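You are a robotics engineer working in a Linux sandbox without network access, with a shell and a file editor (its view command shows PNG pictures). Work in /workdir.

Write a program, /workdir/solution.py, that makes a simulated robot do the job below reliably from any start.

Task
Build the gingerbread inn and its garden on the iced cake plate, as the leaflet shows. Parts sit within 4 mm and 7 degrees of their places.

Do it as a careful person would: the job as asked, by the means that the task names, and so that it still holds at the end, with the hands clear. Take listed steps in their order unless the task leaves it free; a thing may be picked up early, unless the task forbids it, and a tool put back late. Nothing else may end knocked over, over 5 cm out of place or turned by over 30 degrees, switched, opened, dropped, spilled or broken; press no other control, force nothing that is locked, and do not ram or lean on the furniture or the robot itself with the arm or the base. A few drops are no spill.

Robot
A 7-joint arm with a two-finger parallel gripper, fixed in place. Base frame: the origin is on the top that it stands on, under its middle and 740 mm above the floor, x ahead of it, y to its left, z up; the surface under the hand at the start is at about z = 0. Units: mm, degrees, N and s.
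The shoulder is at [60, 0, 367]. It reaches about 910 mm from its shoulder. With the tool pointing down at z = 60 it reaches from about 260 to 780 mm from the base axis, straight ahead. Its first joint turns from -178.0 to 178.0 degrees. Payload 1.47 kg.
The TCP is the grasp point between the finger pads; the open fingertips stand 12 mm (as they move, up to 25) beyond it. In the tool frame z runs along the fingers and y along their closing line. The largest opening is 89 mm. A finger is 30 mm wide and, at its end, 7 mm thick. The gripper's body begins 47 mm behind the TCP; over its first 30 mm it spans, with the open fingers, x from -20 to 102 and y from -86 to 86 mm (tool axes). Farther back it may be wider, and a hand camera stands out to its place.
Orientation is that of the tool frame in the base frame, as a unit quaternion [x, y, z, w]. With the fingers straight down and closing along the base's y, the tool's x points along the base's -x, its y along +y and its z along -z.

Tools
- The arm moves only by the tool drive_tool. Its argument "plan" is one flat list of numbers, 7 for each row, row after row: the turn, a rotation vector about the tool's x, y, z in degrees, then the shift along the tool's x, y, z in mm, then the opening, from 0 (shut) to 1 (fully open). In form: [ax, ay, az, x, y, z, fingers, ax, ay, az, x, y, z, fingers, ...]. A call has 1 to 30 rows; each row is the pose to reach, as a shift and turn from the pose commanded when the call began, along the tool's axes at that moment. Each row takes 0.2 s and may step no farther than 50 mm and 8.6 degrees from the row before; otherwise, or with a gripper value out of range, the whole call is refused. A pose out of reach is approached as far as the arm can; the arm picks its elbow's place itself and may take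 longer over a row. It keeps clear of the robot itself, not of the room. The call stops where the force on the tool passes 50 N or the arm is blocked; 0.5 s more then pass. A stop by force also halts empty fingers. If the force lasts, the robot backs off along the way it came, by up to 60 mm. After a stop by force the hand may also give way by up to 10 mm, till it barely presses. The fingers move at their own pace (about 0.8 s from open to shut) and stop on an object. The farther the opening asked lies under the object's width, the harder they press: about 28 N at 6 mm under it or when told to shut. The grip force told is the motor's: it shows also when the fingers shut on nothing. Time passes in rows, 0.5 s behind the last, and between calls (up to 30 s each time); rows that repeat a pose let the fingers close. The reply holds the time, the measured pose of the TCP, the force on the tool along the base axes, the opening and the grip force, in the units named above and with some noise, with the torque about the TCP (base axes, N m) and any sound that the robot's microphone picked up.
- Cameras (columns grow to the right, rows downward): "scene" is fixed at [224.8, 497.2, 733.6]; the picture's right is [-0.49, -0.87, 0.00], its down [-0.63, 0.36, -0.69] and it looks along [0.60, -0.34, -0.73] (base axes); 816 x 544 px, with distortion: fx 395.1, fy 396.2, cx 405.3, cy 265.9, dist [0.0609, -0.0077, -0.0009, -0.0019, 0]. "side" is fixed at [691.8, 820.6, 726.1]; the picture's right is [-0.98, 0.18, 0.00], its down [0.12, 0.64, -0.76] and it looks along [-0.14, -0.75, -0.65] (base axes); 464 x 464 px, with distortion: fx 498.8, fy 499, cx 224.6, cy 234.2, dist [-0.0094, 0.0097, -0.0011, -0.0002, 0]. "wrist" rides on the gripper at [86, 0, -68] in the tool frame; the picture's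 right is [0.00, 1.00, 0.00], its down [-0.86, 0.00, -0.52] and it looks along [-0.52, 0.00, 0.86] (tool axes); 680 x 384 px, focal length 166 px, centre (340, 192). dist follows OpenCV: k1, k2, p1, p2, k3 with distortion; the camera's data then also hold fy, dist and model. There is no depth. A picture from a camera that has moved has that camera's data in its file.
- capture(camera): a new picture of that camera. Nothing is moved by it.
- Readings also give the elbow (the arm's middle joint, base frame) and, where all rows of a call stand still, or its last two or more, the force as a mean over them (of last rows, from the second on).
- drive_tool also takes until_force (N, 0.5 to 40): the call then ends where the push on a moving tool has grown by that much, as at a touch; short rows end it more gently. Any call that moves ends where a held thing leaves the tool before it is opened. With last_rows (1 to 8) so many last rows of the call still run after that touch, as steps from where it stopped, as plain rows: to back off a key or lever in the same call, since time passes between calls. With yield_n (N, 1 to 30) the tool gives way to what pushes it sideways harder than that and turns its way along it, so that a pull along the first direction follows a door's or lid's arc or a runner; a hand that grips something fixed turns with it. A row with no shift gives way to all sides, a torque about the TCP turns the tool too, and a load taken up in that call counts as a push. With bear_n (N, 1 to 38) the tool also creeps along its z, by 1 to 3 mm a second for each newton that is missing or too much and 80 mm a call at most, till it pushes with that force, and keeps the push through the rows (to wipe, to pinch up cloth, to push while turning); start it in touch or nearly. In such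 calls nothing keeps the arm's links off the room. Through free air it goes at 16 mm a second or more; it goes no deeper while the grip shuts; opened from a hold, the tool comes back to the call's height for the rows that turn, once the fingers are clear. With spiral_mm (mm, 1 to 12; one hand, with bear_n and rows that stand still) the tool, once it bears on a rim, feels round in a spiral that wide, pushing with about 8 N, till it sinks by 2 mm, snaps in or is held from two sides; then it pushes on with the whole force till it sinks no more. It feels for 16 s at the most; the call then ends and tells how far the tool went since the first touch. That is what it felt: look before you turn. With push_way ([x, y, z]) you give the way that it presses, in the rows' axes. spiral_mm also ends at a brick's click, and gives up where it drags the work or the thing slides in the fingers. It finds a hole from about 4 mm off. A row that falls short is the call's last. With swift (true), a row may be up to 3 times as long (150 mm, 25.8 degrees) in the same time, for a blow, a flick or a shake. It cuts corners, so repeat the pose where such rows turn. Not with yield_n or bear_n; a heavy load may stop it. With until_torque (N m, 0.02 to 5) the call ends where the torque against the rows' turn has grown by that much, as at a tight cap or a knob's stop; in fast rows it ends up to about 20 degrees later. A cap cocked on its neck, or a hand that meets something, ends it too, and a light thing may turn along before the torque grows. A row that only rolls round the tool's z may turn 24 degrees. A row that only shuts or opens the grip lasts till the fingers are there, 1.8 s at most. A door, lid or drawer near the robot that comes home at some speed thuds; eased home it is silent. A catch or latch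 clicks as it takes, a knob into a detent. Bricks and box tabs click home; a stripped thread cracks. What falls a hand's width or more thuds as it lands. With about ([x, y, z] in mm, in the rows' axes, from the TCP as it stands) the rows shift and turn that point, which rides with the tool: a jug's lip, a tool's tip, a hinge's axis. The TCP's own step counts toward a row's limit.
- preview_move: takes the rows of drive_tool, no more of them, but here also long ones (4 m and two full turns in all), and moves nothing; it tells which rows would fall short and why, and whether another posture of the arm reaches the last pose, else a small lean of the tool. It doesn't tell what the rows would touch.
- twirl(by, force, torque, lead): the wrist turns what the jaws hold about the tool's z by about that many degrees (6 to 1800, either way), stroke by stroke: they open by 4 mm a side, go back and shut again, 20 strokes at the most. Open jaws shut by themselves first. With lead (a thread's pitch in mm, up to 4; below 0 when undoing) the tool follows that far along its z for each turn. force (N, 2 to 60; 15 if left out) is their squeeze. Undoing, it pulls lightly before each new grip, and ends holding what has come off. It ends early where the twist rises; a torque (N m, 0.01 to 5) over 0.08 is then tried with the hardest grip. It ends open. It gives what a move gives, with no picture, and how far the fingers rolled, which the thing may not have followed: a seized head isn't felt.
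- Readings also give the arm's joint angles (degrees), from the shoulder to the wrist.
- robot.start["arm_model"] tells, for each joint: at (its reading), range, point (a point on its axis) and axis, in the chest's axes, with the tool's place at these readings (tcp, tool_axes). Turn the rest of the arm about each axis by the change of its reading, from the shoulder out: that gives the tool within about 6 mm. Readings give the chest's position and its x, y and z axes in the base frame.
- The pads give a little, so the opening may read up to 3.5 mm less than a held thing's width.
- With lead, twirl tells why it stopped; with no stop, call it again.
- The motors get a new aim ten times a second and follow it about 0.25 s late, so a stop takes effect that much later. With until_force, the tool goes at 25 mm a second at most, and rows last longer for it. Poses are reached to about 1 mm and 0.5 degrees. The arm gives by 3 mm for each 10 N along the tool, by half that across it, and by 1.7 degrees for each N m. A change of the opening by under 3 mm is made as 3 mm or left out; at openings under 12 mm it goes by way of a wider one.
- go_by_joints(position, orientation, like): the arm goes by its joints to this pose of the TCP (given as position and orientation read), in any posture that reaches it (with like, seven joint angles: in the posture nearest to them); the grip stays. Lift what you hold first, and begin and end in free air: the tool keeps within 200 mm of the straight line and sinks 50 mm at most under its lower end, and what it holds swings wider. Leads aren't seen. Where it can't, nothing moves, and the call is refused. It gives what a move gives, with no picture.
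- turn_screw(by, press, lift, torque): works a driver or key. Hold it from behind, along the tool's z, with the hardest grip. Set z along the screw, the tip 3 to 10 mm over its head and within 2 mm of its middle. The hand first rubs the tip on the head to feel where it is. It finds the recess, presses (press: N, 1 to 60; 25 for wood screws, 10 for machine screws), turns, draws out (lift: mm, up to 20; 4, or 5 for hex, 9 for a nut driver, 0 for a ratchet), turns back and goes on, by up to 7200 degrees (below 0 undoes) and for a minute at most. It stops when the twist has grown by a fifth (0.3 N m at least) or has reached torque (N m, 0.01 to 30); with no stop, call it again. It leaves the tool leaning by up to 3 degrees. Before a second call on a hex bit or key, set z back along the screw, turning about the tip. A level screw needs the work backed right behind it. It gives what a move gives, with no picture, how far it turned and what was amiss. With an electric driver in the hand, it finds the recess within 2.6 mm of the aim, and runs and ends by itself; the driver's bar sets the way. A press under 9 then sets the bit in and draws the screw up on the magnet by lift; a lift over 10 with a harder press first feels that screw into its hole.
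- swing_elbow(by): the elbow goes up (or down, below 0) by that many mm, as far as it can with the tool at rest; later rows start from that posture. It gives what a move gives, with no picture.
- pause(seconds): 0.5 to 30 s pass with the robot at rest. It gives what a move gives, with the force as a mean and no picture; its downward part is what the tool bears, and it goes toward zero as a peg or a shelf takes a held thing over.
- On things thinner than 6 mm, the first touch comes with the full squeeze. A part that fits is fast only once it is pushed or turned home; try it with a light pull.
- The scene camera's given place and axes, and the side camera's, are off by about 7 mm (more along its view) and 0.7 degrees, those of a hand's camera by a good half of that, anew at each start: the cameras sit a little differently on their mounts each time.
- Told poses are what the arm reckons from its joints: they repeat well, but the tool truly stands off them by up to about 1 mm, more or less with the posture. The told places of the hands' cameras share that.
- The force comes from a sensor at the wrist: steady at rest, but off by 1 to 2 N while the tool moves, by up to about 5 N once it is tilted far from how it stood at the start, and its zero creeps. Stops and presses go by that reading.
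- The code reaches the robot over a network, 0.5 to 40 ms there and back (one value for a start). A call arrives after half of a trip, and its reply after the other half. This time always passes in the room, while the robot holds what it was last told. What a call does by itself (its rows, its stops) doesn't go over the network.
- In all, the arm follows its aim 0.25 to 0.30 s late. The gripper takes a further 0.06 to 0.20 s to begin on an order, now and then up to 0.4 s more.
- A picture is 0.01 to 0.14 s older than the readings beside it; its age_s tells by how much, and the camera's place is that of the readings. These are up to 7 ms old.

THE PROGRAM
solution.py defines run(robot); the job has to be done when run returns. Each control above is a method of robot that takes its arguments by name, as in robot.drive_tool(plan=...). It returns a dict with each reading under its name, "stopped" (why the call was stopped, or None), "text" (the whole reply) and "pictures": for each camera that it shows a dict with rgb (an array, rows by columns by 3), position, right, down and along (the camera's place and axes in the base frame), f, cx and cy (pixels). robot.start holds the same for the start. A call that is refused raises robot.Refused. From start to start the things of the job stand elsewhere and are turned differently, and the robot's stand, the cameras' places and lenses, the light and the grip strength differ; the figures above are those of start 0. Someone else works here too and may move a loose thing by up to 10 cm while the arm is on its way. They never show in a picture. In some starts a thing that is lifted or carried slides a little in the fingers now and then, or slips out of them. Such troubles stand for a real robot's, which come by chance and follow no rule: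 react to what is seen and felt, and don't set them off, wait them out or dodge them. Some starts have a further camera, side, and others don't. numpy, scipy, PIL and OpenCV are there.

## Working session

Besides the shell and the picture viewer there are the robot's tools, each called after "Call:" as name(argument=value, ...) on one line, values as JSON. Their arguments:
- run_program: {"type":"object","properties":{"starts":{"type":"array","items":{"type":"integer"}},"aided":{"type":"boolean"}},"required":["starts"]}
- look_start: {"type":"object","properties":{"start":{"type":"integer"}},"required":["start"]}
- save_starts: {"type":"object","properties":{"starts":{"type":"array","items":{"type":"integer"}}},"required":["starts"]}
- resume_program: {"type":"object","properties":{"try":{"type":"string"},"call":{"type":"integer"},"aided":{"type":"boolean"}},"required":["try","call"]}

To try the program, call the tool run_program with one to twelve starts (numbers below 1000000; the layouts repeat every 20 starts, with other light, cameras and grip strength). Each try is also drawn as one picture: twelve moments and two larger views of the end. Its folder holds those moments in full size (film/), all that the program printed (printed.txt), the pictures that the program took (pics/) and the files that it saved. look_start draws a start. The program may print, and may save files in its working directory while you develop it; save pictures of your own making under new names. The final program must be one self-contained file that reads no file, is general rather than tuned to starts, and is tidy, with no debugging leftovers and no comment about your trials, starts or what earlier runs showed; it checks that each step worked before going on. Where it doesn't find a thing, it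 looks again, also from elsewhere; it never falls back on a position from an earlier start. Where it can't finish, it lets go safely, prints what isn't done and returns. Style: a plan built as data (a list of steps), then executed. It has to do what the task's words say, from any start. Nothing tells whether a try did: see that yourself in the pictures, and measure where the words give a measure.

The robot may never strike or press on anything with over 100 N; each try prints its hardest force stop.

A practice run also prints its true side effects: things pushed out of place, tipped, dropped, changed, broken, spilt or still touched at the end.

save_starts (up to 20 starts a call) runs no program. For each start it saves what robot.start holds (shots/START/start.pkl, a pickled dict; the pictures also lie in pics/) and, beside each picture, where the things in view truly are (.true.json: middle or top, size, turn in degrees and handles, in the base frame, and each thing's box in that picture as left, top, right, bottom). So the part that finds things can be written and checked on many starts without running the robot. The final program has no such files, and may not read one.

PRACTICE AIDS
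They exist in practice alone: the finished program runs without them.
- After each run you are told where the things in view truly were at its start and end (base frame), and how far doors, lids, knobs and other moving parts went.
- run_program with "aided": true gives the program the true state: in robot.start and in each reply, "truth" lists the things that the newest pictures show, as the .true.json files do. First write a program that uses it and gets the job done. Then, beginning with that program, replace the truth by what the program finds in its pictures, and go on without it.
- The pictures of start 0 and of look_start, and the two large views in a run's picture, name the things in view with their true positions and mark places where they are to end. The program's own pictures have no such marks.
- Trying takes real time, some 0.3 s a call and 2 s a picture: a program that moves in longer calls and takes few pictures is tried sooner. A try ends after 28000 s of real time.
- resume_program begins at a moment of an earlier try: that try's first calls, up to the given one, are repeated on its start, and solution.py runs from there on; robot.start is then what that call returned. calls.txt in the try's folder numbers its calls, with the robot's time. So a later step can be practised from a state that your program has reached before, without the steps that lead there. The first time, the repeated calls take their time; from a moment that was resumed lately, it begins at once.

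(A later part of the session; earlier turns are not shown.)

```bash
cd /workdir && ls && wc -l src/* && cat mk.sh && cat src/a_geo.py src/b_kit.py
```

```text
P.json
__pycache__
all.sh
an.py
ba.py
cal2.pkl
cal_002_start3.pkl
col.py
col2.py
dbg.py
dev.py
dr.py
e1.py
ed.py
ev.py
fake.py
fin.py
fitkit.py
gcost.py
gs.py
gum.py
hd.py
hp.py
ih.py
inj.py
k1.py
kin.py
lay.py
lf.py
lg.sh
load.py
mfit.py
mi.py
mk.sh
pics
plan_all.txt
rg.py
ring.py
rp.py
rq.py
rs.py
runs
sh.sh
shots
sl.py
solution.py
src
src_old
src_v1
src_v2
src_v3
src_v4
st.py
start0
t.py
t2.py
t3.py
t4.py
tl.py
tw.py
v
x1.py
x2.py
x3.py
x4.py
x5.py
xbase.py
xr.py
  128 src/a_geo.py
  173 src/b_kit.py
  336 src/c_vis.py
  407 src/d_plan.py
  136 src/d_seek.py
  140 src/e_arm.py
  513 src/f_job.py
 1833 total
#!/bin/bash
cd /workdir
if [ "$1" = final ]; then cat src/*.py > solution.py; else cat src/*.py dbg.py $1 > solution.py; fi
python3 -m py_compile solution.py && wc -l solution.py
import collections
import dataclasses
import functools
import itertools

import cv2
import numpy as np
from scipy.spatial.transform import Rotation

# ---------------------------------------------------------------- poses

inv = np.linalg.inv
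norm = np.linalg.norm
UP = np.array([0.0, 0.0, 1.0])


def shift(x=0.0, y=0.0, z=0.0):
    T = np.eye(4)
    T[:3, 3] = x, y, z
    return T


def turn(axis, degrees):
    i, j = {"x": (1, 2), "y": (2, 0), "z": (0, 1)}[axis]
    c, s = np.cos(np.radians(degrees)), np.sin(np.radians(degrees))
    T = np.eye(4)
    T[i, i], T[i, j], T[j, i], T[j, j] = c, -s, s, c
    return T


def from_six(v):
    """Pose from a rotation vector in degrees and a shift."""
    T = shift(*v[3:6])
    T[:3, :3] = cv2.Rodrigues(np.radians(np.asarray(v[:3], float)))[0]
    return T


def to_six(T):
    return np.r_[np.degrees(Rotation.from_matrix(T[:3, :3]).as_rotvec()), T[:3, 3]]


def apply(T, points):
    return np.asarray(points, float) @ T[:3, :3].T + T[:3, 3]


def apart(A, B):
    """Distance (mm) and angle (degrees) between two poses."""
    v = to_six(inv(A) @ B)
    return norm(v[3:]), norm(v[:3])


def blend(A, B, share):
    return A @ from_six(to_six(inv(A) @ B) * share)


def heading(v):
    return np.degrees(np.arctan2(v[1], v[0]))


def tilt(T):
    return np.degrees(np.arccos(np.clip(T[2, 2], -1, 1)))


# ---------------------------------------------------------------- solids


class Shape:
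    """A closed solid with flat faces, wound anticlockwise as seen from outside."""

    def __init__(self, points, faces):
        self.points = np.array(points, float)
        self.faces = [np.array(f) for f in faces]
        normals = [np.cross(p, np.roll(p, -1, 0)).sum(0) for p in (self.points[f] for f in self.faces)]
        self.normals = np.array([n / max(norm(n), 1e-9) for n in normals])
        self.anchors = np.array([self.points[f[0]] for f in self.faces])
        owner = {(f[i - 1], f[i]): k for k, f in enumerate(self.faces) for i in range(len(f))}
        self.edges = np.array([(a, b, k, owner[b, a]) for (a, b), k in owner.items() if a < b])
        self.creased = (self.normals[self.edges[:, 2]] * self.normals[self.edges[:, 3]]).sum(1) < 0.85


def slab(outline, y0, y1):
    """An outline in x and z, drawn out from y0 to y1."""
    o = np.array(outline, float)
    if (o[:, 0] * np.roll(o[:, 1], -1) - o[:, 1] * np.roll(o[:, 0], -1)).sum() < 0:
        o = o[::-1]
    n = len(o)
    points = [(x, y, z) for y in (y0, y1) for x, z in o]
    sides = [(i, n + i, n + (i + 1) % n, (i + 1) % n) for i in range(n)]
    return Shape(points, [range(n), range(2 * n - 1, n - 1, -1)] + sides)


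def box(x0, x1, y0, y1, z0, z1):
    return slab([(x0, z0), (x1, z0), (x1, z1), (x0, z1)], y0, y1)


def lathe(profile, n=20):
    """A profile of radii and heights, turned about z."""
    a = np.arange(n) * 2 * np.pi / n
    points = [(r * np.cos(t), r * np.sin(t), z) for r, z in profile for t in a]
    last = (len(profile) - 1) * n
    sides = [(k + i, k + (i + 1) % n, k + n + (i + 1) % n, k + n + i) for k in range(0, last, n) for i in range(n)]
    return Shape(points, [range(n - 1, -1, -1), range(last, last + n)] + sides)


def mirrored(half):
    return list(half) + [(-x, z) for x, z in reversed(half) if x > 0]


class Frame:
    """A pose that may ride on another one."""

    def __init__(self, local, parent=None):
        self.local, self.parent = local, parent

    @property
    def pose(self):
        return self.local if self.parent is None else self.parent.pose @ self.local

    def put(self, pose, parent):
        self.local, self.parent = inv(parent.pose) @ pose, parent


class Body(Frame):
    """A solid at a pose, and what it is made of."""

    def __init__(self, name, shape, stuff, parent, local=np.eye(4)):
        super().__init__(local, parent)
        self.name, self.shape, self.stuff = name, shape, stuff


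# ---------------------------------------------------------------- the kit
# The work frame lies on the table under the middle of the serving board's plate: x along the board
# from the house panels to the firs, y toward the leaflet, z up. A part's own frame has its origin
# under the middle of its foot, z up and y through its thickness.

BOARD_TOP, ICING_TOP = 14.0, 30.0
FIR_SIDE = [(30, 0), (30, 11), (18.4, 30.5), (24.5, 30.5), (13.6, 53.5), (18.7, 53.5), (10.4, 76)]
OUTLINES = {
    "wall": mirrored([(65, 0), (65, 60), (51.5, 60), (50, 57), (50, 29.5), (40, 29.5), (40, 57), (38.5, 60)]),
    "gable": mirrored([(48.5, 0), (50, 3), (50, 30.5), (60, 30.5), (60, 3), (61.5, 0), (75, 0), (75, 48.3),
                       (88.8, 64.5), (82.2, 70), (75.2, 61.4), (0, 125)]),
    "roof": mirrored([(62.5, 0), (62.5, 96)]),
    "split fir": mirrored(FIR_SIDE + [(6.5, 76), (5, 73), (5, 37.5)]),
    "pointed fir": mirrored([(5, 38), (5, 3), (6.5, 0)] + FIR_SIDE + [(0, 92)]),
    "fence": mirrored([(40, 0), (40, 28), (32, 36), (24, 28), (16, 36), (8, 28), (0, 36)]),
    "sign": mirrored([(12, 0), (12, 11), (5.2, 21.5), (5.2, 35.5), (21, 35.5), (21, 61)]),
}
PROFILES = {
    "gumdrop": [(9, 0), (9, 11), (8.1, 15.4), (5.8, 19), (2.7, 20.9)],
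    "stick": [(4.5, 0), (4.5, 60)],
    "ridge": [(5, -57), (5, 57)],
}
SHAPES = {kind: slab(outline, -4, 4) for kind, outline in OUTLINES.items()}
SHAPES.update({kind: lathe(profile) for kind, profile in PROFILES.items()})
SHAPES["ridge"] = Shape(apply(turn("y", 90), SHAPES["ridge"].points), SHAPES["ridge"].faces)
WIDTHS = dict(dict.fromkeys(OUTLINES, 8.0), gumdrop=18.0, stick=9.0, ridge=10.0)
ROUND = ("gumdrop", "stick")

# What the kit holds: kind, stuff, half the length of its holder on the board, and the holders' places.
CONTENTS = [
    ("wall", "biscuit", 30, [(-280, -166), (-280, -114)]),
    ("roof", "biscuit", 30, [(-280, -62), (-280, -10)]),
    ("gable", "biscuit", 40, [(-280, 42), (-280, 94)]),
    ("split fir", "fir", 20, [(225, 42), (325, 42)]),
    ("pointed fir", "fir", 25, [(225, 94), (325, 94)]),
    ("fence", "biscuit", 30, [(235, -62), (235, -10)]),
    ("sign", "biscuit", 12, [(335, -24)]),
    ("stick", "mint", 0, [(85, -170), (140, -170)]),
    ("ridge", "mint", 0, [(285, -155)]),
    ("gumdrop", "yellow", 0, [(-135, -170)]),
    ("gumdrop", "orange", 0, [(-80, -170)]),
    ("gumdrop", "red", 0, [(-25, -170)]),
    ("gumdrop", "purple", 0, [(30, -170)]),
]

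HOUSE_Y, EAVE_X, EAVE_Z, PITCH, RIDGE_Z = 35.5, 75.2, 91.4, 40.2, 158.7


def on_plate(x, y, yaw=0.0):
    return shift(x, y, ICING_TOP) @ turn("z", yaw)


def on_slope(side):
    """Where a roof lies on the gables, its foot against their lips."""
    return (shift(0, HOUSE_Y, 0) @ turn("z", 90 - 90 * side) @ shift(EAVE_X, 0, EAVE_Z)
            @ turn("y", PITCH - 90) @ shift(4, 0, 0) @ turn("z", 90))


# The leaflet's steps in their order: number, kind, stuff and the places on the plate.
LEAFLET = [
    (2, "wall", "biscuit", [on_plate(55, HOUSE_Y, 90), on_plate(-55, HOUSE_Y, 90)]),
    (3, "gable", "biscuit", [on_plate(0, HOUSE_Y + 45), on_plate(0, HOUSE_Y - 45)]),
    (4, "roof", "biscuit", [on_slope(1), on_slope(-1)]),
    (5, "ridge", "mint", [shift(0, HOUSE_Y, RIDGE_Z) @ turn("z", 90)]),
    (6, "split fir", "fir", [on_plate(-122, 45.5, 90), on_plate(122, 45.5, 90)]),
    (7, "pointed fir", "fir", [on_plate(-122, 45.5), on_plate(122, 45.5)]),
    (8, "gumdrop", "orange", [on_plate(85, -57.5)]),
    (8, "gumdrop", "purple", [on_plate(35, -57.5)]),
    (8, "gumdrop", "yellow", [on_plate(-35, -57.5)]),
    (8, "gumdrop", "red", [on_plate(-85, -57.5)]),
    (9, "sign", "biscuit", [on_plate(128, -39.5)]),
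    (10, "fence", "biscuit", [on_plate(-95, -95.5), on_plate(95, -95.5)]),
    (11, "stick", "mint", [on_plate(-28, -95.5), on_plate(28, -95.5)]),
]


def plate_solids(plate):
    """The plate with its path and the icing rails, stops and rings that take the parts."""
    solids = [Body("drum", box(-160, 160, -112, 112, BOARD_TOP, 28), "other", plate),
              Body("plate", box(-159, 159, -111, 111, 28, ICING_TOP), "icing", plate),
              Body("path", box(-13, 13, -111, -15.6, ICING_TOP, ICING_TOP + 0.3), "path", plate)]

    def rails(T, gap, thick, high, start, end):
        shape = slab([(gap, 0), (gap + thick, 0), (gap + thick, high), (gap + 2, high), (gap, high - 2.8)], start, end)
        solids.extend(Body("rail", shape, "icing", plate, T @ turn("z", a)) for a in (0, 180))

    def seat(T, spans, half):
        for start, end in spans:
            rails(T @ turn("z", 90), 4.7, 5.3, 8.7, start, end)
        rails(T, half + 1.1, 4.6, 7.7, -5.7, 5.7)

    ring = lathe([(13.4, 0), (13.4, 5), (11.1, 5), (9.6, 3), (9.6, 0.1)])
    socket = lathe([(9.6, 0), (9.6, 13.2), (7.2, 13.2), (5, 9.2), (5, 0.1)])
    for _, kind, _, places in LEAFLET:
        for T in places:
            if kind in ("gumdrop", "stick"):
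                solids.append(Body("rail", ring if kind == "gumdrop" else socket, "icing", plate, T))
            spans = {"wall": [(-32.5, 32.5)], "split fir": [(12.4, 27.7), (-27.7, -12.4)],
                     "fence": [(-29.7, 29.7)], "sign": [(-9.8, 9.8)]}.get(kind)
            if spans:
                seat(T, spans, max(x for x, z in OUTLINES[kind] if z == 0))
    return solids


def board_solids(board):
    """The table, the board and the holders on it."""
    solids = [Body("table", box(-430, 430, -235, 135, -5, 0), "wood", board),
              Body("board", box(-390, 390, -210, 119.5, 0, BOARD_TOP), "board", board)]
    for kind, _, half, places in CONTENTS:
        for x, y in places:
            T = shift(x, y, BOARD_TOP)
            shapes = []
            if half:
                shapes = [box(-half, half, 6, 10.7, 0, 12), box(-half, half, -10.7, -6, 0, 12)]
            elif kind == "stick":
                shapes = [lathe([(9.5, 0), (9.5, 12)])]
            elif kind == "ridge":
                shapes = [box(a - 4, a + 4, b, b + 5, 0, 16) for a in (-35, 35) for b in (-10.5, 5.5)]
            solids += [Body("holder", shape, "board", board, T) for shape in shapes]
    return solids


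class Part(Body):
    """A piece of the kit. It rides on the board, the hand or the plate; home is where the kit keeps it."""

    def __init__(self, kind, stuff, board, home):
        super().__init__(stuff + " gumdrop" if kind == "gumdrop" else kind, SHAPES[kind], stuff, board, home)
        self.kind, self.home = kind, home
        self.middle = (self.shape.points.min(0) + self.shape.points.max(0)) / 2

    @property
    def centre(self):
        return apply(self.pose, self.middle)


def kit_parts(board):
    return [Part(kind, stuff, board, shift(x, y, 29.5 if kind == "ridge" else BOARD_TOP))
            for kind, stuff, _, places in CONTENTS for x, y in places]


# ---------------------------------------------------------------- the hand

OPEN = 88.9
MOUNT = shift(85.92, -0.44, -68.35) @ turn("y", -31.14) @ turn("z", 90)


def fingertip(opening):
    """How far the fingertips stand beyond the TCP; they swing on links."""
    return np.sqrt(55.0 ** 2 - (opening / 2 - 10) ** 2) - 30.3


def hand_boxes(opening, shut):
    """The hand as boxes in the tool frame: x, y and z limits, and the room that each should keep. They take in
    what the pads sweep as they close from the opening to shut."""
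    y, tip = opening / 2, fingertip(opening)
    finger = [(-15, 15, shut / 2, y + 6.3, tip - 40, max(tip, fingertip(shut)), 1.0),
              (-10, 10, y, y + 12.4, tip - 40, tip - 12, 1.5), (-15, 15, y, y + 17, tip - 54, tip - 39, 3.0),
              (-13, 13, y, y + 32, tip - 70, tip - 52, 3.0), (-13, 13, y, y + 45, tip - 75, tip - 57, 2.0)]
    boxes = finger + [(x0, x1, -y1, -y0, z0, z1, room) for x0, x1, y0, y1, z0, z1, room in finger]
    return np.array(boxes + [(-20, 20, -62, 62, -80, -45, 5), (-40, 40, -62, 62, -150, -77, 6),
                             (20, 107, -18, 18, -128, -54, 6), (-56, -30, -19, 19, -118, -79, 5),
                             (-48, 48, -48, 48, -200, -150, 12), (-90, 90, -90, 90, -295, -200, 12)], float)


def hand_solids(hand, opening):
    """The hand as its own camera sees it."""
    y, tip = opening / 2, fingertip(opening)
    shapes = [("finger", box(-15, 15, y, y + 6, tip - 38, tip)), ("other", box(-10, 10, y + 3, y + 13.5, tip - 40, tip - 10.5)),
              ("other", box(-16, 17, y - 0.5, y + 45, -70, tip - 36))]
    return ([Body("hand", shape, stuff, hand, turn("z", a)) for a in (0, 180) for stuff, shape in shapes]
            + [Body("hand", box(-20, 17, -80, 80, -80, -41), "other", hand)])
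```

```bash
cd /workdir && cat src/c_vis.py
```

```text
# ---------------------------------------------------------------- pictures

# Each stuff's colour as log(red / green), log(blue / green) and a scaled log of its brightness.
COLOURS = {
    "board": (-0.25, -0.09, 0.0), "icing": (0.02, -0.06, 0.2), "wood": (0.24, -0.4, 0.11),
    "path": (0.31, -0.45, 0.08), "biscuit": (0.55, -0.55, -0.17), "fir": (-0.44, -0.66, -0.2),
    "mint": (0.06, -0.1, 0.18), "red": (1.2, -0.17, -0.06), "yellow": (0.28, -1.45, -0.02),
    "purple": (0.58, 0.62, -0.01), "orange": (0.7, -0.95, -0.02), "finger": (0.02, -0.06, -0.45),
    "stripe": (0.55, -0.15, 0.05), "other": (0.1, -0.15, 0.2),
}
TRIMS = {"biscuit": "icing", "fir": "icing", "mint": "stripe"}
STUFFS = list(COLOURS)
PALETTE = np.array([COLOURS[s] for s in STUFFS])


def tints(rgb):
    log = np.log(np.maximum(rgb, 0) + 8.0)
    return np.stack([log[..., 0] - log[..., 1], log[..., 2] - log[..., 1], 0.1 * log.sum(-1) - 1.4], -1)


class View:
    """A picture with its camera. A hand camera sits on a mount, which rides on the tool as it then stood."""

    def __init__(self, picture, mount=None, opening=OPEN):
        self.rgb = np.asarray(picture["rgb"], np.float32)[..., :3]
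        self.size = self.rgb.shape[1::-1]
        self.focal = np.array([picture["f"], picture.get("fy", picture["f"])], float)
        self.centre = np.array([picture["cx"], picture["cy"]], float) - 0.5
        self.dist = np.array(picture["dist"], float) if picture.get("dist") is not None else None
        told = shift(*picture["position"])
        told[:3, :3] = Rotation.from_matrix(np.array([picture[k] for k in ("right", "down", "along")]).T).as_matrix()
        self.carrier = Frame(told @ inv(MOUNT) if mount else told)
        self.mount = mount or Frame(np.eye(4))
        self.hand = hand_solids(self.carrier, opening) if mount else []
        grid = np.dstack(np.meshgrid(np.arange(self.size[0]), np.arange(self.size[1]))).astype(np.float32)
        self.rays = ((grid - self.centre) / self.focal).astype(np.float32)
        if self.dist is not None:
            goal = self.rays.copy()
            for _ in range(6):
                self.rays += goal - self.bend(self.rays)

    @property
    def pose(self):
        """The camera's frame: right, down and along."""
        return self.carrier.pose @ self.mount.pose

    def bend(self, q):
        k1, k2, p1, p2, k3 = self.dist
        x, y = q[..., 0], q[..., 1]
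        r2 = np.minimum(x * x + y * y, 2.5)
        gain = 1 + r2 * (k1 + r2 * (k2 + r2 * k3))
        return np.stack([x * gain + 2 * p1 * x * y + p2 * (r2 + 2 * x * x),
                         y * gain + p1 * (r2 + 2 * y * y) + 2 * p2 * x * y], -1)

    def pixels(self, points):
        """Pixels of points given in the camera's frame."""
        q = points[..., :2] / np.maximum(points[..., 2:], 1e-3)
        return (q if self.dist is None else self.bend(q)) * self.focal + self.centre

    def project(self, points):
        return self.pixels(apply(inv(self.pose), points))

    def inside(self, uv, margin=1):
        return ((uv >= margin) & (uv <= np.array(self.size) - 1 - margin)).all(-1)

    def sample(self, uv, image=None):
        flat = uv.reshape(-1, uv.shape[-2], 2).astype(np.float32)
        image = self.rgb if image is None else image
        out = cv2.remap(image, flat, None, cv2.INTER_LINEAR, borderMode=cv2.BORDER_REPLICATE)
        return out.reshape(uv.shape[:-1] + image.shape[2:])

    def clip(self, polygon):
        """The part of a polygon (camera's frame) that lies in the picture's pyramid."""
        wide, high = 1.05 * np.array(self.size) / 2 / self.focal + 0.05
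        for plane in ((1, 0, wide), (-1, 0, wide), (0, 1, high), (0, -1, high)):
            side = polygon @ plane
            if (side > 0).all():
                continue
            kept = []
            for i in range(len(polygon)):
                if side[i - 1] * side[i] < 0:
                    kept.append(polygon[i - 1] + (polygon[i] - polygon[i - 1]) * side[i - 1] / (side[i - 1] - side[i]))
                if side[i] > 0:
                    kept.append(polygon[i])
            if len(kept) < 3:
                return None
            polygon = np.array(kept)
        return polygon

    def draw(self, bodies):
        """For each pixel the number of the body that shows there (or -1), and 1 / depth."""
        label = np.full(self.size[::-1], -1, np.int16)
        near = np.zeros(self.size[::-1], np.float32)
        back = inv(self.pose)
        for number, body in enumerate(bodies):
            T, shape = back @ body.pose, body.shape
            points = apply(T, shape.points)
            uv = self.pixels(points)
            seen = self.inside(uv, -10) & (points[:, 2] > 1)
            if not seen.any() and (points[:, 2].max() < 1 or np.ptp(shape.points, axis=0).max() < 70):
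                continue
            normals = shape.normals @ T[:3, :3].T
            reach = (normals * apply(T, shape.anchors)).sum(1)
            for k in np.flatnonzero(reach < -1e-3):
                face = shape.faces[k]
                corners = uv[face]
                if not seen[face].all() or (self.dist is not None and np.ptp(corners, axis=0).max() > 120):
                    polygon = self.clip(points[face])
                    if polygon is None:
                        continue
                    polygon = np.linspace(polygon, np.roll(polygon, -1, 0), 6, False, axis=1).reshape(-1, 3)
                    corners = self.pixels(polygon)
                x0, y0 = np.maximum(corners.min(0).astype(int), 0)
                x1, y1 = np.minimum(corners.max(0).astype(int) + 2, self.size)
                if x1 <= x0 or y1 <= y0:
                    continue
                mask = np.zeros((y1 - y0, x1 - x0), np.uint8)
                cv2.fillPoly(mask, [np.rint((corners - (x0, y0)) * 16).astype(np.int32)], 1, cv2.LINE_8, 4)
                n = normals[k] / reach[k]
                depth = np.minimum(self.rays[y0:y1, x0:x1] @ n[:2].astype(np.float32) + n[2],
                                   1 / max(points[face, 2].min(), 1))
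                front = (mask > 0) & (depth > near[y0:y1, x0:x1])
                near[y0:y1, x0:x1][front] = depth[front]
                label[y0:y1, x0:x1][front] = number
        return label, near


def lookup(image, uv):
    x = np.clip(np.rint(uv[..., 0]).astype(int), 0, image.shape[1] - 1)
    y = np.clip(np.rint(uv[..., 1]).astype(int), 0, image.shape[0] - 1)
    return image[y, x]


class Edges:
    """Points on a body's visible edges in one view, each with the edge that the picture shows near it."""

    def __init__(self, view, bodies, number, drawn, reach, creases=False, spacing=3.0):
        self.view, self.body = view, bodies[number]
        self.expected = 0
        if self.lay_out(bodies, number, drawn, creases, spacing):
            self.search(reach)
        else:
            self.points, self.seen, self.out, self.plain = np.zeros((0, 3)), np.zeros((0, 2)), np.zeros((0, 2)), np.zeros(0, bool)

    def lay_out(self, bodies, number, drawn, creases, spacing):
        view, shape = self.view, self.body.shape
        label, near = drawn
        T = inv(view.pose) @ self.body.pose
        eye = inv(T)[:3, 3]
        facing = (shape.normals * (eye - shape.anchors)).sum(1) > 0
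        left, right = facing[shape.edges[:, 2]], facing[shape.edges[:, 3]]
        chosen = (left != right) | (left & right & shape.creased & creases)
        edges, rim, left = shape.edges[chosen], (left != right)[chosen], left[chosen]
        ends = np.where(left[:, None], edges[:, :2], edges[:, 1::-1])
        a, b = shape.points[ends[:, 0]], shape.points[ends[:, 1]]
        pa, pb = apply(T, a), apply(T, b)
        length = np.minimum(norm(view.pixels(pa) - view.pixels(pb), axis=1), 500)
        counts = (length / spacing + 0.7).astype(int)
        which = np.repeat(np.arange(len(edges)), counts)
        if not len(which):
            return False
        share = (np.arange(len(which)) - (np.cumsum(counts) - counts)[which] + 0.5) / counts[which]
        seen = pa[which] + (pb - pa)[which] * share[:, None]
        uv = view.pixels(seen)
        along = view.pixels(seen + 1e-3 * (pb - pa)[which]) - uv
        along /= np.maximum(norm(along, axis=1), 1e-9)[:, None]
        out = np.c_[-along[:, 1], along[:, 0]]
        keep = view.inside(uv, 5) & (seen[:, 2] > 15)
        keep &= (lookup(label, uv - 1.5 * out) == number) & (lookup(label, uv - 0.4 * out) == number)
        beyond = lookup(label, uv + 2 * out)
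        farthest = np.minimum(lookup(near, uv + 1.5 * out), lookup(near, uv))
        keep &= farthest * (0.975 * seen[:, 2] - 1) < 1
        stuffs = np.array([STUFFS.index(b.stuff) for b in bodies] + [-1])
        keep &= (stuffs[beyond] == stuffs[lookup(label, uv + 3.2 * out)]) & (beyond >= 0)
        keep &= stuffs[beyond] != STUFFS.index("other")
        self.step = PALETTE[stuffs[beyond]] - PALETTE[stuffs[number]]
        self.plain = norm(self.step, axis=1) < 0.2
        keep &= np.where(self.plain, creases, rim[which])
        self.points = (a[which] + (b - a)[which] * share[:, None])[keep]
        self.uv, self.out, self.step, self.plain = uv[keep], out[keep], self.step[keep], self.plain[keep]
        self.expected = int((~self.plain).sum())
        return keep.any()

    def search(self, reach):
        """Finds the colour step by its hue, then places it to a fraction of a pixel by its steepest rise."""
        view, rows = self.view, np.arange(len(self.points))
        along = self.out[:, ::-1] * (1, -1)

        def profiles(middle, offsets):
            line = middle[:, None] + offsets[:, None] * self.out[:, None]
            return sum(view.sample(line + k * along[:, None]) for k in (-1, 0, 1)) / 3

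        offsets = np.arange(-reach - 1.5, reach + 1.6, 0.5)
        tint = tints(profiles(self.uv, offsets))
        change = tint[:, 6:] - tint[:, :-6]
        size = np.maximum(norm(self.step, axis=1), 0.2)[:, None]
        rise = (change * self.step[:, None]).sum(-1) / size
        astray = np.sqrt(np.maximum((change ** 2).sum(-1) - rise ** 2, 0))
        score = (np.minimum(rise, 1.3 * size) - 0.4 * astray) / size
        best = np.argmax(score * (1 - 0.3 * (offsets[3:-3] / reach) ** 2), 1)
        found = self.plain | (score[rows, best] > 0.3)
        middle = self.uv + np.where(self.plain, 0, offsets[3:-3][best])[:, None] * self.out

        offsets = np.arange(-2.5, 2.51, 0.25)
        line = profiles(middle, offsets)
        contrast = line[:, -4:].mean(1) - line[:, :4].mean(1)
        size = np.maximum(norm(contrast, axis=1), 1e-6)
        level = (line * contrast[:, None]).sum(-1) / size[:, None]
        slope = level[:, 4:] - level[:, :-4]
        peak = 2 + np.argmax(slope[:, 2:-2], 1)
        top = slope[rows, peak]
        weight = np.maximum(slope - 0.4 * top[:, None], 0) * (abs(np.arange(slope.shape[1]) - peak[:, None]) <= 4)
        place = (weight * offsets[2:-2]).sum(1) / np.maximum(weight.sum(1), 1e-6)
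        found &= top > np.where(self.plain, 9, 5)
        self.seen = (middle + place[:, None] * self.out)[found]
        for name in ("points", "out", "plain"):
            setattr(self, name, getattr(self, name)[found])


class Marks:
    """The edge points of several bodies in one view, taken together in the frame that they ride on."""

    def __init__(self, view, frame, edges):
        self.view, self.frame = view, frame
        self.points = np.vstack([apply(inv(frame.pose) @ e.body.pose, e.points) for e in edges])
        self.seen, self.out, self.plain = (np.concatenate([getattr(e, k) for e in edges]) for k in ("seen", "out", "plain"))
        self.expected = sum(e.expected for e in edges)

    def misfit(self):
        """Pixels from each edge point to the edge seen."""
        uv = self.view.pixels(apply(inv(self.view.pose) @ self.frame.pose, self.points))
        return ((uv - self.seen) * self.out).sum(1)

    def hits(self):
        return int((abs(self.misfit()[~self.plain]) < 1.2).sum())


def solve(misfit, spread, start, tolerance, rounds=3):
    """Robust least squares. misfit(x) is in pixels; spread is how far each x is expected to lie from 0."""
    x = np.array(start, float)
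    for _ in range(rounds):
        r = misfit(x)
        J = np.array([(misfit(x + 1e-3 * e) - r) / 1e-3 for e in np.eye(len(x))]).T
        dx = np.zeros(len(x))
        for _ in range(8):
            w = 1 / (1 + ((r + J @ dx) / tolerance) ** 2) ** 2 / (1.5 * tolerance) ** 2
            H = J.T @ (J * w[:, None]) + np.diag(spread ** -2)
            dx = -np.linalg.solve(H, J.T @ (w * r) + x / spread ** 2)
        x += dx
        if abs(dx).max() < 0.05:
            break
    return x


def adjust(views, bodies, loose, reaches):
    """Moves the loose frames, each within its six spreads, till the bodies on them cover their edges in the
    views. reaches are the search widths of the rounds, in pixels. Gives each frame's edge points found
    and expected."""
    frames, spread = list(loose), np.concatenate(list(loose.values())).astype(float)
    starts = [f.local for f in frames]

    def settle(x):
        for n, frame in enumerate(frames):
            frame.local = starts[n] @ from_six(x[6 * n:6 * n + 6])

    def misfit(x):
        settle(x)
        return np.concatenate([m.misfit() for m in marks] + [np.zeros(1)])

    x = np.zeros(len(spread))
    for reach in reaches:
        marks = []
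        for view in views:
            shown = bodies + view.hand
            drawn = view.draw(shown)
            found = collections.defaultdict(list)
            for number in np.unique(drawn[0][drawn[0] >= 0]):
                body = shown[number]
                alone = body in loose or (isinstance(body, Part) and body.local is not body.home)
                frame = body if alone else body.parent
                if frame in loose and body.name not in ("table", "hand") and body.stuff != "other":
                    found[frame].append(Edges(view, shown, number, drawn, reach, creases=reach <= 2))
            marks += [Marks(view, frame, edges) for frame, edges in found.items()]
        x = solve(misfit, spread, x, max(0.7, reach / 3))
        settle(x)
    return {f: (sum(m.hits() for m in marks if m.frame is f), sum(m.expected for m in marks if m.frame is f))
            for f in frames}


def map_of(views, grid, mark):
    """Lays the views over a grid of points; mark turns tints into values. Gives their mean and where it holds."""
    total, count = 0.0, 0.0
    for view in views:
        points = apply(inv(view.pose), grid)
        uv = view.pixels(points)
        seen = view.inside(uv) & (points[..., 2] > 0.3 * norm(points, axis=-1))
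        if view.hand:
            seen &= lookup(view.draw(view.hand)[0], uv) < 0
        total = total + mark(tints(view.sample(uv, cv2.GaussianBlur(view.rgb, (0, 0), 1.0)))) * seen
        count = count + seen
    return (total / np.maximum(count, 1)).astype(np.float32), count > 0


def best_match(values, corner, step, pattern, radius, yaws):
    """Slides and turns pattern(x, y) over a map. Gives the best score (1 at most) and the pose in the plane."""
    half = int(radius / step) + 1
    x, y = np.meshgrid(*[np.arange(-half, half + 1) * step] * 2)
    padded = cv2.copyMakeBorder(values, half, half, half, half, cv2.BORDER_CONSTANT)
    best = (-np.inf, None)
    for yaw in yaws:
        c, s = np.cos(np.radians(yaw)), np.sin(np.radians(yaw))
        template = pattern(c * x + s * y, c * y - s * x).astype(np.float32)
        _, score, _, (i, j) = cv2.minMaxLoc(cv2.matchTemplate(padded, template, cv2.TM_CCORR))
        if score / abs(template).sum() > best[0]:
            best = (score / abs(template).sum(), shift(corner[0] + i * step, corner[1] + j * step) @ turn("z", yaw))
    return best


def find_board(views):
    """The teal board with the white plate in it, anywhere on the table: a score and its pose."""
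    step = 6.0
    x, y = np.meshgrid(np.arange(-500, 1100, step), np.arange(-1000, 1000, step))

    def teal(tint):
        return np.where(abs(tint[..., 1]) < 0.4, np.clip(-8 * tint[..., 0] - 0.8, -1, 1), -1)

    def pattern(x, y):
        def on(x1, y0, y1):
            return (abs(x) < x1) & (y > y0) & (y < y1)
        return np.select([on(160, -112, 112), on(390, -210, 119.5), on(430, -250, 160)], [-1, 1, -1], 0)

    values = map_of(views, np.dstack([x, y, np.full(x.shape, BOARD_TOP + 4)]), teal)[0]
    yaw = heading(best_match(values, (x.min(), y.min()), step, pattern, 500, range(0, 360, 6))[1][:, 0])
    return best_match(values, (x.min(), y.min()), step, pattern, 500, yaw + np.arange(-5, 5.1, 1))
```

```bash
cd /workdir && cat src/d_plan.py
```

```text
# ---------------------------------------------------------------- reach, room and grips

SHOULDER = np.array([60.0, 0.0, 367.0])
ARM_SPAN, ARM_FOLDED, WRIST_BACK, WRIST_SIDE = 648.8, 122.0, 246.8, 76.0
DOWN = turn("y", 180)
FLATTEST = -0.35  # the upward part of the tool's axis when it leans most

# How much of a part the pads must cover, and how much is enough, in square mm.
PAD_AREAS = {"gumdrop": (35, 70), "stick": (90, 200), "ridge": (45, 60), "split fir": (180, 400),
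             "pointed fir": (85, 300), "sign": (250, 700), "fence": (260, 530)}

# Opposite edges by which a part can be taken when it lies flat: x and z of the middle between them, the angle of
# the closing line from x, the width between the edges, their length, and the play that the open fingers can have.
FIR_RIMS = [(0, 30.5, 0, 49, 3, 9), (0, 5.5, 0, 60, 11, 9)]
RIMS = {
    "wall": [(0, 30, 90, 60, 76, 9), (58, 30, 90, 60, 13, 9), (-58, 30, 90, 60, 13, 9), (0, 43, 0, 80, 27, 3.7),
             (57.5, 43, 0, 15, 27, 3.7), (-57.5, 43, 0, 15, 27, 3.7)],
    "gable": [(67.5, 17, 0, 15, 27, 3.7), (-67.5, 17, 0, 15, 27, 3.7)],
    "split fir": FIR_RIMS,
    "pointed fir": FIR_RIMS,
    "fence": [(0, 14, 0, 80, 28, 8.9), (0, 18, 90, 36, 3, 9), (32, 18, 90, 36, 3, 9), (-32, 18, 90, 36, 3, 9)],
    "sign": [(0, 48, 0, 42, 25, 9), (0, 30.5, 90, 61, 24, 9)],
    "gumdrop": [(0, 10.5, 90, 21, 5, 6)],
    "stick": [(0, 30, 90, 60, 7, 9)],
}

# The width of what the fingers take, and their openings for going over it and for letting go of it.
Jaws = collections.namedtuple("Jaws", "width wide ajar")

# A way to take a part: where it is, where it goes, and the tool's pose in the part's frame.
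Grip = collections.namedtuple("Grip", "cost source place tool jaws")


@functools.cache
def cloud(shape):
    """Points strewn over a solid's surface."""
    step = 3.0 if np.ptp(shape.points, axis=0).max() < 200 else 8.0
    points = [np.linspace(shape.points[a], shape.points[b], 2 + int(norm(shape.points[a] - shape.points[b]) / step))
              for a, b in shape.edges[:, :2]]
    for face, n in zip(shape.faces, shape.normals):
        corners = shape.points[face]
        u = np.cross(n, np.eye(3)[np.argmin(abs(n))])
        axes = np.array([u, np.cross(n, u)]) / norm(u)
        flat = (corners - corners[0]) @ axes.T / step
        low = np.floor(flat.min(0))
        if np.ptp(flat, axis=0).min() > 2.5:
            mask = np.zeros((np.ceil(flat.max(0)) - low + 1).astype(int)[::-1], np.uint8)
            cv2.fillPoly(mask, [np.rint((flat - low) * 16).astype(np.int32)], 1, cv2.LINE_8, 4)
            inner = np.argwhere(cv2.erode(mask, np.ones((3, 3)), borderValue=0))[:, ::-1]
            points.append(corners[0] + (inner + low) * step @ axes)
    return thinned(np.vstack(points), 1.5)


def thinned(points, step):
    return points[np.unique(np.rint(points / step), axis=0, return_index=True)[1]]


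def clouds(bodies):
    return np.vstack([apply(b.pose, cloud(b.shape)) for b in bodies if b.name != "table"])


def room_left(tool, boxes, points, most):
    """By how much boxes in the tool frame keep more than their due room from the points (below 0: too near)."""
    p = tool[:3, :3].T.astype(np.float32) @ points - (tool[:3, 3] @ tool[:3, :3]).astype(np.float32)[:, None]
    low, high, due = boxes[:, 0:6:2, None], boxes[:, 1:6:2, None], boxes[:, 6]
    reach = (due + most)[:, None, None]
    outer = np.float32(low - reach), np.float32(high + reach)
    p = p.compress(((p > outer[0].min(0)) & (p < outer[1].max(0))).all(0), 1)
    which, close = np.nonzero(((p > outer[0]) & (p < outer[1])).all(1))
    gaps = np.maximum(low[which, :, 0] - p.T[close], p.T[close] - high[which, :, 0])
    return (norm(np.maximum(gaps, 0), axis=1) + np.minimum(gaps.max(1), 0) - due[which]).min(initial=most)


def bounds(points):
    """The box round the points, as room_left takes it."""
    return np.r_[np.c_[points.min(0), points.max(0)].ravel(), 0][None]


def nearby(points, tool, radius=330.0):
    """The points round a pose, as columns."""
    return np.ascontiguousarray(points[norm(points - tool[:3, 3], axis=1) < radius].T, np.float32)


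def outward(position, axis):
    """The way from the shoulder to the wrist: its part along the tool's axis and its part across."""
    way = position - WRIST_BACK * axis - SHOULDER
    along = (way * axis).sum(-1)
    return along, way - along[..., None] * axis


def stretch_left(tool):
    along, across = outward(tool[..., :3, 3], tool[..., :3, 2])
    return ARM_SPAN - np.hypot(along, norm(across, axis=-1) - WRIST_SIDE)


def reach_left(tool):
    """How far a pose, or each of a stack, lies inside the arm's reach."""
    across = outward(tool[..., :3, 3], tool[..., :3, 2])[1]
    radius = norm((tool[..., :3, 3] - SHOULDER)[..., :2], axis=-1)
    stretch = stretch_left(tool)
    return np.min([stretch, ARM_SPAN - ARM_FOLDED - stretch, norm(across, axis=-1) - 120, radius - 150], 0)


def roll_of(tool):
    """The last joint's angle with the elbow up: 0 where the camera is on the far side."""
    across = outward(tool[..., :3, 3], tool[..., :3, 2])[1]
    return np.degrees(np.arctan2(-(across * tool[..., :3, 1]).sum(-1), (across * tool[..., :3, 0]).sum(-1)))


def posed(position, axis, roll):
    axis = axis / norm(axis)
    across = outward(position, axis)[1]
    T = shift(*position)
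    T[:3, :3] = np.c_[across, np.cross(axis, across), axis * norm(across)] / norm(across)
    return T @ turn("z", roll)


def straight(A, B):
    """Poses from A to B, close together, on the straight way that never takes the last joint through its limit."""
    (mm, degrees), rolls = apart(A, B), (roll_of(A), roll_of(B))
    count = 2 + int(max(mm / 20, degrees / 7, np.ptp(rolls) / 7))
    return [posed(T[:3, 3], T[:3, 2], roll) for T, roll in zip(np.linspace(A, B, count), np.linspace(*rolls, count))]


def within(tool, spare):
    """The pose drawn in toward the shoulder, or pushed out, as far as the arm needs."""
    way = (tool[:3, 3] - SHOULDER) * (1, 1, 0)
    for _ in range(150):
        if reach_left(tool) >= spare:
            break
        tool = shift(*(-2 if stretch_left(tool) < spare else 2) * way / norm(way)) @ tool
    return tool


def strain(tools):
    """A cost for a row of poses near the arm's limits; infinite beyond them."""
    spare, roll = reach_left(tools).min(0), abs(roll_of(tools)).max(0)
    cost = np.maximum(0, 30 - spare) ** 2 / 40 + np.maximum(0, roll - 115) ** 2 / 100
    steep = tools[0, ..., 2, 2]
    return np.where((spare < 4) | (roll > 155) | (steep > FLATTEST), np.inf, cost + 60 * np.maximum(0, steep + 0.7))


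@functools.cache
def silhouette(kind):
    """The part as the finger pads meet it: points 1.5 mm apart in its x and z."""
    outline = OUTLINES.get(kind) or {"gumdrop": mirrored([(9, 0), (9, 12)]), "stick": mirrored([(4.5, 0), (4.5, 60)]),
                                     "ridge": mirrored([(57, -1.5), (57, 1.5)])}[kind]
    outline = np.array(outline, np.float32)
    grid = np.array([(x, z) for x in np.arange(-89.25, 90, 1.5) for z in np.arange(-0.75, 125, 1.5)])
    return grid[[cv2.pointPolygonTest(outline, (float(x), float(z)), False) > 0 for x, z in grid]]


def grip_at(width, x, z, lean, flip):
    """The tool in the part's frame, with the middle of the fingertips at x, z."""
    return shift(x, 0, z) @ turn("y", lean) @ turn("z", 180 * flip) @ DOWN @ shift(0, 0, -fingertip(width))


@functools.cache
def grips(kind):
    """Ways to hold a part by its faces: their costs and the tool's poses in the part's frame."""
    flesh = silhouette(kind)
    middle, half, top = flesh.mean(0), flesh[:, 0].max(), flesh[:, 1].max()
    least, enough = PAD_AREAS.get(kind, (300, 800))
    xs = {"gumdrop": np.arange(-9, 10, 3), "stick": np.arange(-9, 10, 3), "pointed fir": np.arange(-24, 25, 3)}
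    zs = {"gumdrop": np.arange(6, 10, 0.5), "ridge": np.arange(-4, 4, 1.0), "pointed fir": np.arange(53.5, 85, 1.5)}
    xs, zs = xs.get(kind, np.arange(-60, 61, 6)), zs.get(kind, np.arange(top - 36, top - 6, 3.0))
    costs, poses = [], []
    for lean in range(-60, 61, 6):
        s, c = np.sin(np.radians(lean)), np.cos(np.radians(lean))
        for x, z in itertools.product(xs[abs(xs) < half + 6], zs):
            across, depth = ((flesh - (x, z)) @ [[c, s], [-s, c]]).T
            touched = (abs(across) < 14.5) & (depth > 1) & (depth < 36)
            area = touched.sum() * 2.25
            if area < least or (depth[abs(across) < 22] > 44).any():
                continue
            cost = (abs(lean) / 4 + (lean / 16) ** 2 + abs(flesh[touched, 0].mean() - middle[0]) / 4
                    + abs(across[touched].mean()) / 3 + 25 * max(0, 1 - area / enough) + 4 * max(0, area / enough - 1.25))
            if kind == "ridge":
                cost += 0.7 * (15 * abs(s) - z)
            if kind == "gumdrop":
                cost += 4 * (z - 6)
            for flip in (0,) if kind in ROUND else (0, 1):
                costs.append(cost)
                poses.append(grip_at(WIDTHS[kind], x, z, lean, flip))
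    return np.array(costs), np.array(poses)


def spins(kind):
    """Turns after which a part looks the same."""
    return np.array([turn("z", a) for a in range(0, 360, 15 if kind in ROUND else 180)])


def raised(T, by):
    return shift(0, 0, by) @ T


def drawn_out(tool, by):
    """The tool moved as steeply up as it can go without pushing a pad against what is between them."""
    closing = tool[..., :3, 1]
    way = UP - closing * closing[..., 2:]
    moved = tool.copy()
    moved[..., :3, 3] += by * way / np.maximum(norm(way, axis=-1, keepdims=True), 1e-6)
    return moved


def backed(T, by):
    return T @ shift(0, 0, -by)


def let_go_at(kind, place, grip, second):
    """Where a part is when the fingers open. A roof is let go with its top a little lifted, the second one
    by the finger's thickness; the long stick is let go just over its groove, a gumdrop just over its ring's floor."""
    if kind == "roof" and tilt(place) > 10:
        inner = -4.0 * np.sign(place[2, 1])
        return place @ shift(0, inner, 0) @ turn("x", np.sign(inner) * (9.5 if second else 2.0)) @ shift(0, -inner, 0)
    if kind == "ridge":
        tip = fingertip(WIDTHS[kind])
        lowest = (place @ grip @ [(-15, 15), (0, 0), (tip, tip), (1, 1)])[..., 2, :].min(-1)
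        return place + (place[2, 3] + 2.0 - lowest)[..., None, None] * (shift(0, 0, 1) - np.eye(4))
    return raised(place, 1.0) if kind == "gumdrop" else place


def taking(tools):
    """Poses that the hand passes as it takes a part."""
    return np.array([tools, drawn_out(tools, 25), drawn_out(tools, 70)])


def leaving(tools):
    """Poses that the hand passes as it sets a part down and leaves it."""
    return np.array([tools, raised(tools, 25), raised(tools, 70), backed(tools, 30)])


def cheapest(costs, ways, boxes, points, limit=np.inf):
    """The cost and number of the cheapest way on which the boxes keep off the points; None if all pass the limit."""
    chosen = (limit, None)
    for n in np.argsort(costs):
        if costs[n] >= chosen[0]:
            break
        room = 3.0
        for T in ways[:, n]:
            room = room_left(T, boxes, points, room) if room >= 0 else room
        if room >= 0 and costs[n] + 3 - room < chosen[0]:
            chosen = (costs[n] + 3 - room, n)
    return chosen


def choose_grip(kind, source, place, points, second):
    """The best grip by the faces that takes a standing part from source to place, or None. Source and place come
    back turned as that grip needs them. The hand keeps off the points."""
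    (costs, tools), width = grips(kind), WIDTHS[kind]
    jaws = Jaws(width, width + 14, width + (5 if kind == "roof" else 7))
    sources, places = source @ spins(kind), place @ spins(kind)
    picks = taking(sources[:, None] @ tools)
    drops = leaving(np.array([let_go_at(kind, T, tools, second) @ tools for T in places]))
    pick_strain, drop_strain = strain(picks), strain(drops)
    wide, ajar = hand_boxes(jaws.wide, width), hand_boxes(jaws.ajar, width)
    before, after = nearby(points, source, 400), nearby(points, place, 400)
    best, limit = None, np.inf
    least = costs + pick_strain.min(0) + drop_strain.min(0)
    for n in np.argsort(least):
        if least[n] >= limit - 0.5:
            break
        spare = limit - costs[n]
        drop_cost, drop = cheapest(drop_strain[:, n], drops[:, :, n], ajar, after, spare - pick_strain[:, n].min())
        if drop is None:
            continue
        pick_cost, pick = cheapest(pick_strain[:, n], picks[:, :, n], wide, before, spare - drop_cost)
        if pick is not None:
            limit = costs[n] + pick_cost + drop_cost
            best = Grip(limit, sources[pick], places[drop], tools[n], jaws)
    return best


def surroundings(board):
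    """Points for the table round the board, for where the leaflet may stand, and for the robot's own stand."""
    table = np.mgrid[-560:560:8, -380:130:8, 0:1].reshape(3, -1).T
    x, up = np.mgrid[-330:380:12, 0:520:10].reshape(2, -1)
    stand = np.mgrid[2:160:6, -146:227:6, 80:111:30].reshape(3, -1).T
    return np.vstack([apply(board, table[(abs(table[:, 0]) > 390) | (table[:, 1] < -210)]),
                      apply(board, np.c_[x, 130 + 0.577 * up, np.minimum(up, 270)]), stand])


def cleared(tool, boxes, points, spare):
    """The pose, within reach and raised as little as leaves room for the boxes."""
    while room_left(within(tool, spare), boxes, nearby(points, tool), 1.0) < 0:
        tool = raised(tool, 10)
    return within(tool, spare)


def ground_under(points, board):
    """The height of the table, the board or the plate under each point."""
    x, y = np.moveaxis(apply(inv(board), points)[..., :2], -1, 0)
    on_plate, on_board = (abs(x) < 157) & (abs(y) < 109), (abs(x) < 387) & (y > -207) & (y < 117)
    return np.select([on_plate, on_board], [ICING_TOP, BOARD_TOP], 0)


# ---------------------------------------------------------------- taking up a part that has fallen


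def free_rests(part, others, fixtures, board, rng):
    """Where on the board there is room to set a part down, as two lists of costs and poses. In the first it ends
    upright: at best in a holder, or so little tipped that it rights itself. In the second it lies flat, on its
    end or as it lies now. others and fixtures are points of the other parts and of the rest."""
    kind, points = part.kind, part.shape.points

    def free(cost, T, *clouds):
        room = all(room_left(board @ T, bounds(points), nearby(c, board @ T, 200), 7.0) > 6 for c in clouds)
        return [(cost, pose) for pose in board @ T @ spins(kind)] if room else []

    def resting(spot, attitudes):
        for cost, attitude in attitudes:
            T = spot @ attitude @ shift(*-part.middle)
            yield from free(cost, raised(T, BOARD_TOP - apply(T, points)[:, 2].min()), fixtures, others)

    holders = [p.home for p in kit_parts(None) if p.kind == kind or (kind in OUTLINES and p.kind in OUTLINES)]
    upright, anyhow = free(0, part.home, others), []
    for T in holders:
        upright += free(4, T, others) + free(30, raised(T, 8), others)
    standing = [(20, np.eye(4))] * (kind != "ridge") + [(50, turn("y", 28))] * (kind == "gumdrop" or part.stuff == "fir")
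    lying = [(100, turn("x", 90 * (kind != "ridge"))), (130, shift(*-part.pose[:3, 3]) @ part.pose)] * (kind != "roof")
    lying += [(100, turn("y", 90))] * (kind in ("wall", "fence"))
    for x, y, yaw in rng.uniform((-340, -190, 0), (340, 100, 360), (100 if kind in ROUND else 1500, 3)):
        spot = shift(x, y) @ turn("z", yaw)
        upright += resting(spot, standing)
        anyhow += resting(spot, lying)
    return upright, [anyhow[n] for n in rng.permutation(len(anyhow))]


def lowest(tools, boxes):
    """For a stack of poses, how low the boxes come with their due room."""
    sides = (tools[:, None, 2, :3, None] * boxes[:, :6].reshape(-1, 3, 2)).min(-1).sum(-1)
    return tools[:, 2, 3] + (sides - boxes[:, 6]).min(-1)


def best_rest(grips, rests, points):
    """Of the grips, the one that does best with one of the rests as its place; or None."""
    best, limit = None, np.inf
    costs, poses = np.array([cost for cost, _ in rests], float), np.reshape([pose for _, pose in rests], (-1, 4, 4))
    for grip in sorted(grips, key=lambda grip: grip.cost):
        if grip.cost + costs.min(initial=np.inf) >= limit:
            break
        ways, boxes = leaving(poses @ grip.tool), hand_boxes(grip.jaws.ajar, grip.jaws.width)
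        totals = np.where(lowest(ways[0], boxes) < BOARD_TOP - 0.5, np.inf, grip.cost + costs + strain(ways))
        cost, n = cheapest(totals, ways, boxes, points, limit)
        if n is not None:
            best, limit = grip._replace(cost=cost, place=poses[n]), cost
    return best


def pinches(kind):
    """Where the pads can meet a part: a frame whose y is the closing line, the points in its x and z where the
    pads bear, and the jaws."""
    flesh, width = silhouette(kind), WIDTHS[kind]
    yield np.eye(4), flesh[abs(flesh[:, 0]) < 1.5] if kind in ROUND else flesh, Jaws(width, width + 9, width + 7)
    for x, z, angle, width, length, play in RIMS.get(kind, []):
        flesh = np.mgrid[-3.75:4:1.5, 0.75 - length / 2:length / 2:1.5].reshape(2, -1).T
        yield shift(x, 0, z) @ turn("y", angle) @ turn("z", 90), flesh, Jaws(width, width + play, width + play)


def strewn_tools(kind, source, pinch, board, rng):
    """Poses of the tool, drawn by chance, that come at the pinch from above and stop short of the ground."""
    frame, flesh, jaws = pinch
    tools = source @ [turn("z", spin * (kind in ROUND)) @ frame @ grip_at(jaws.width, 0, 0, lean, spin > 180)
                      for lean, spin in rng.uniform(0, 360, (500, 2))]
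    tools = np.tile(tools[tools[:, 2, 2] < FLATTEST], (20, 1, 1))
    aims = rng.choice(flesh, len(tools)) @ (source @ frame)[:3, ::2].T
    offsets = np.einsum("ni,nij->nj", aims, tools[:, :3, ::2]) + rng.uniform((-16, 2), (16, 22), (len(tools), 2))
    tools[:, :3, 3] += np.einsum("nij,nj->ni", tools[:, :3, ::2], offsets)
    corners = np.array(list(itertools.product((-15, 15), (-jaws.wide / 2 - 6, jaws.wide / 2 + 6), [fingertip(jaws.width)], [1])))
    tips = (corners @ tools.transpose(0, 2, 1))[..., :3]
    sunk = np.maximum(ground_under(tips, board) + 1.2 - tips[..., 2], 0).max(1, keepdims=True)
    return drawn_out(tools, sunk / np.maximum(norm(tools[:, :2, 1], axis=1, keepdims=True), 0.3))


def makeshift_grips(kind, source, pinch, points, board, rng):
    """Grips from any side that keep off the points; a pad's corner will do."""
    (frame, flesh, jaws), tools = pinch, strewn_tools(kind, source, pinch, board, rng)
    tip, least, boxes = fingertip(jaws.width), np.clip(0.09 * len(flesh), 11, 100), hand_boxes(jaws.wide, jaws.width + 2.2)
    centre = apply(source, np.insert(silhouette(kind).mean(0), 1, 0))
    flesh, strains = apply(source @ frame, np.insert(flesh, 1, 0, 1)), strain(taking(tools))
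    for tool, cost in zip(tools[strains < np.inf], strains[strains < np.inf]):
        across, _, along = apply(inv(tool), flesh).T
        touched = (abs(across) < 14.5) & (along < tip - 0.5) & (along > tip - 36)
        area = touched.sum() * 2.25
        if area >= least and all(room_left(T, boxes, points, 1.0) >= 0 for T in taking(tool)):
            lever, tight = norm(flesh[touched].mean(0) - centre), jaws.wide < jaws.width + 5
            yield Grip(cost + 30 * least / area + 300 / least + lever / 4 + 40 * tight, source, None, inv(source) @ tool, jaws)


def choose_rescue(kind, source, upright, anyhow, points, board, rng, tried=()):
    """The best grip that takes a part, however it lies, to an upright rest; failing that, to another rest from
    which it can then be stood up; or None. It shuns poses of the tool that have been tried before."""
    def with_sequel(grip):
        sequel = choose_rescue(kind, grip.place, upright, [], points, board, rng)
        return grip.cost + (sequel.cost if sequel else 500)

    def repeats(grip):
        return sum(max(apart(source @ grip.tool, T)) < 20 for T in tried)

    before = nearby(np.vstack([points, apply(source, cloud(SHAPES[kind]))]), source, 400)
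    after = nearby(points, board, 700)
    grips = [grip._replace(cost=grip.cost + 30 * repeats(grip)) for pinch in pinches(kind)
             for grip in itertools.islice(makeshift_grips(kind, source, pinch, before, board, rng), 150)]
    stages = filter(None, (best_rest(grips, [rest], after) for rest in anyhow[:200]))
    return best_rest(grips, upright, after) or min(itertools.islice(stages, 12), key=with_sequel, default=None)
```

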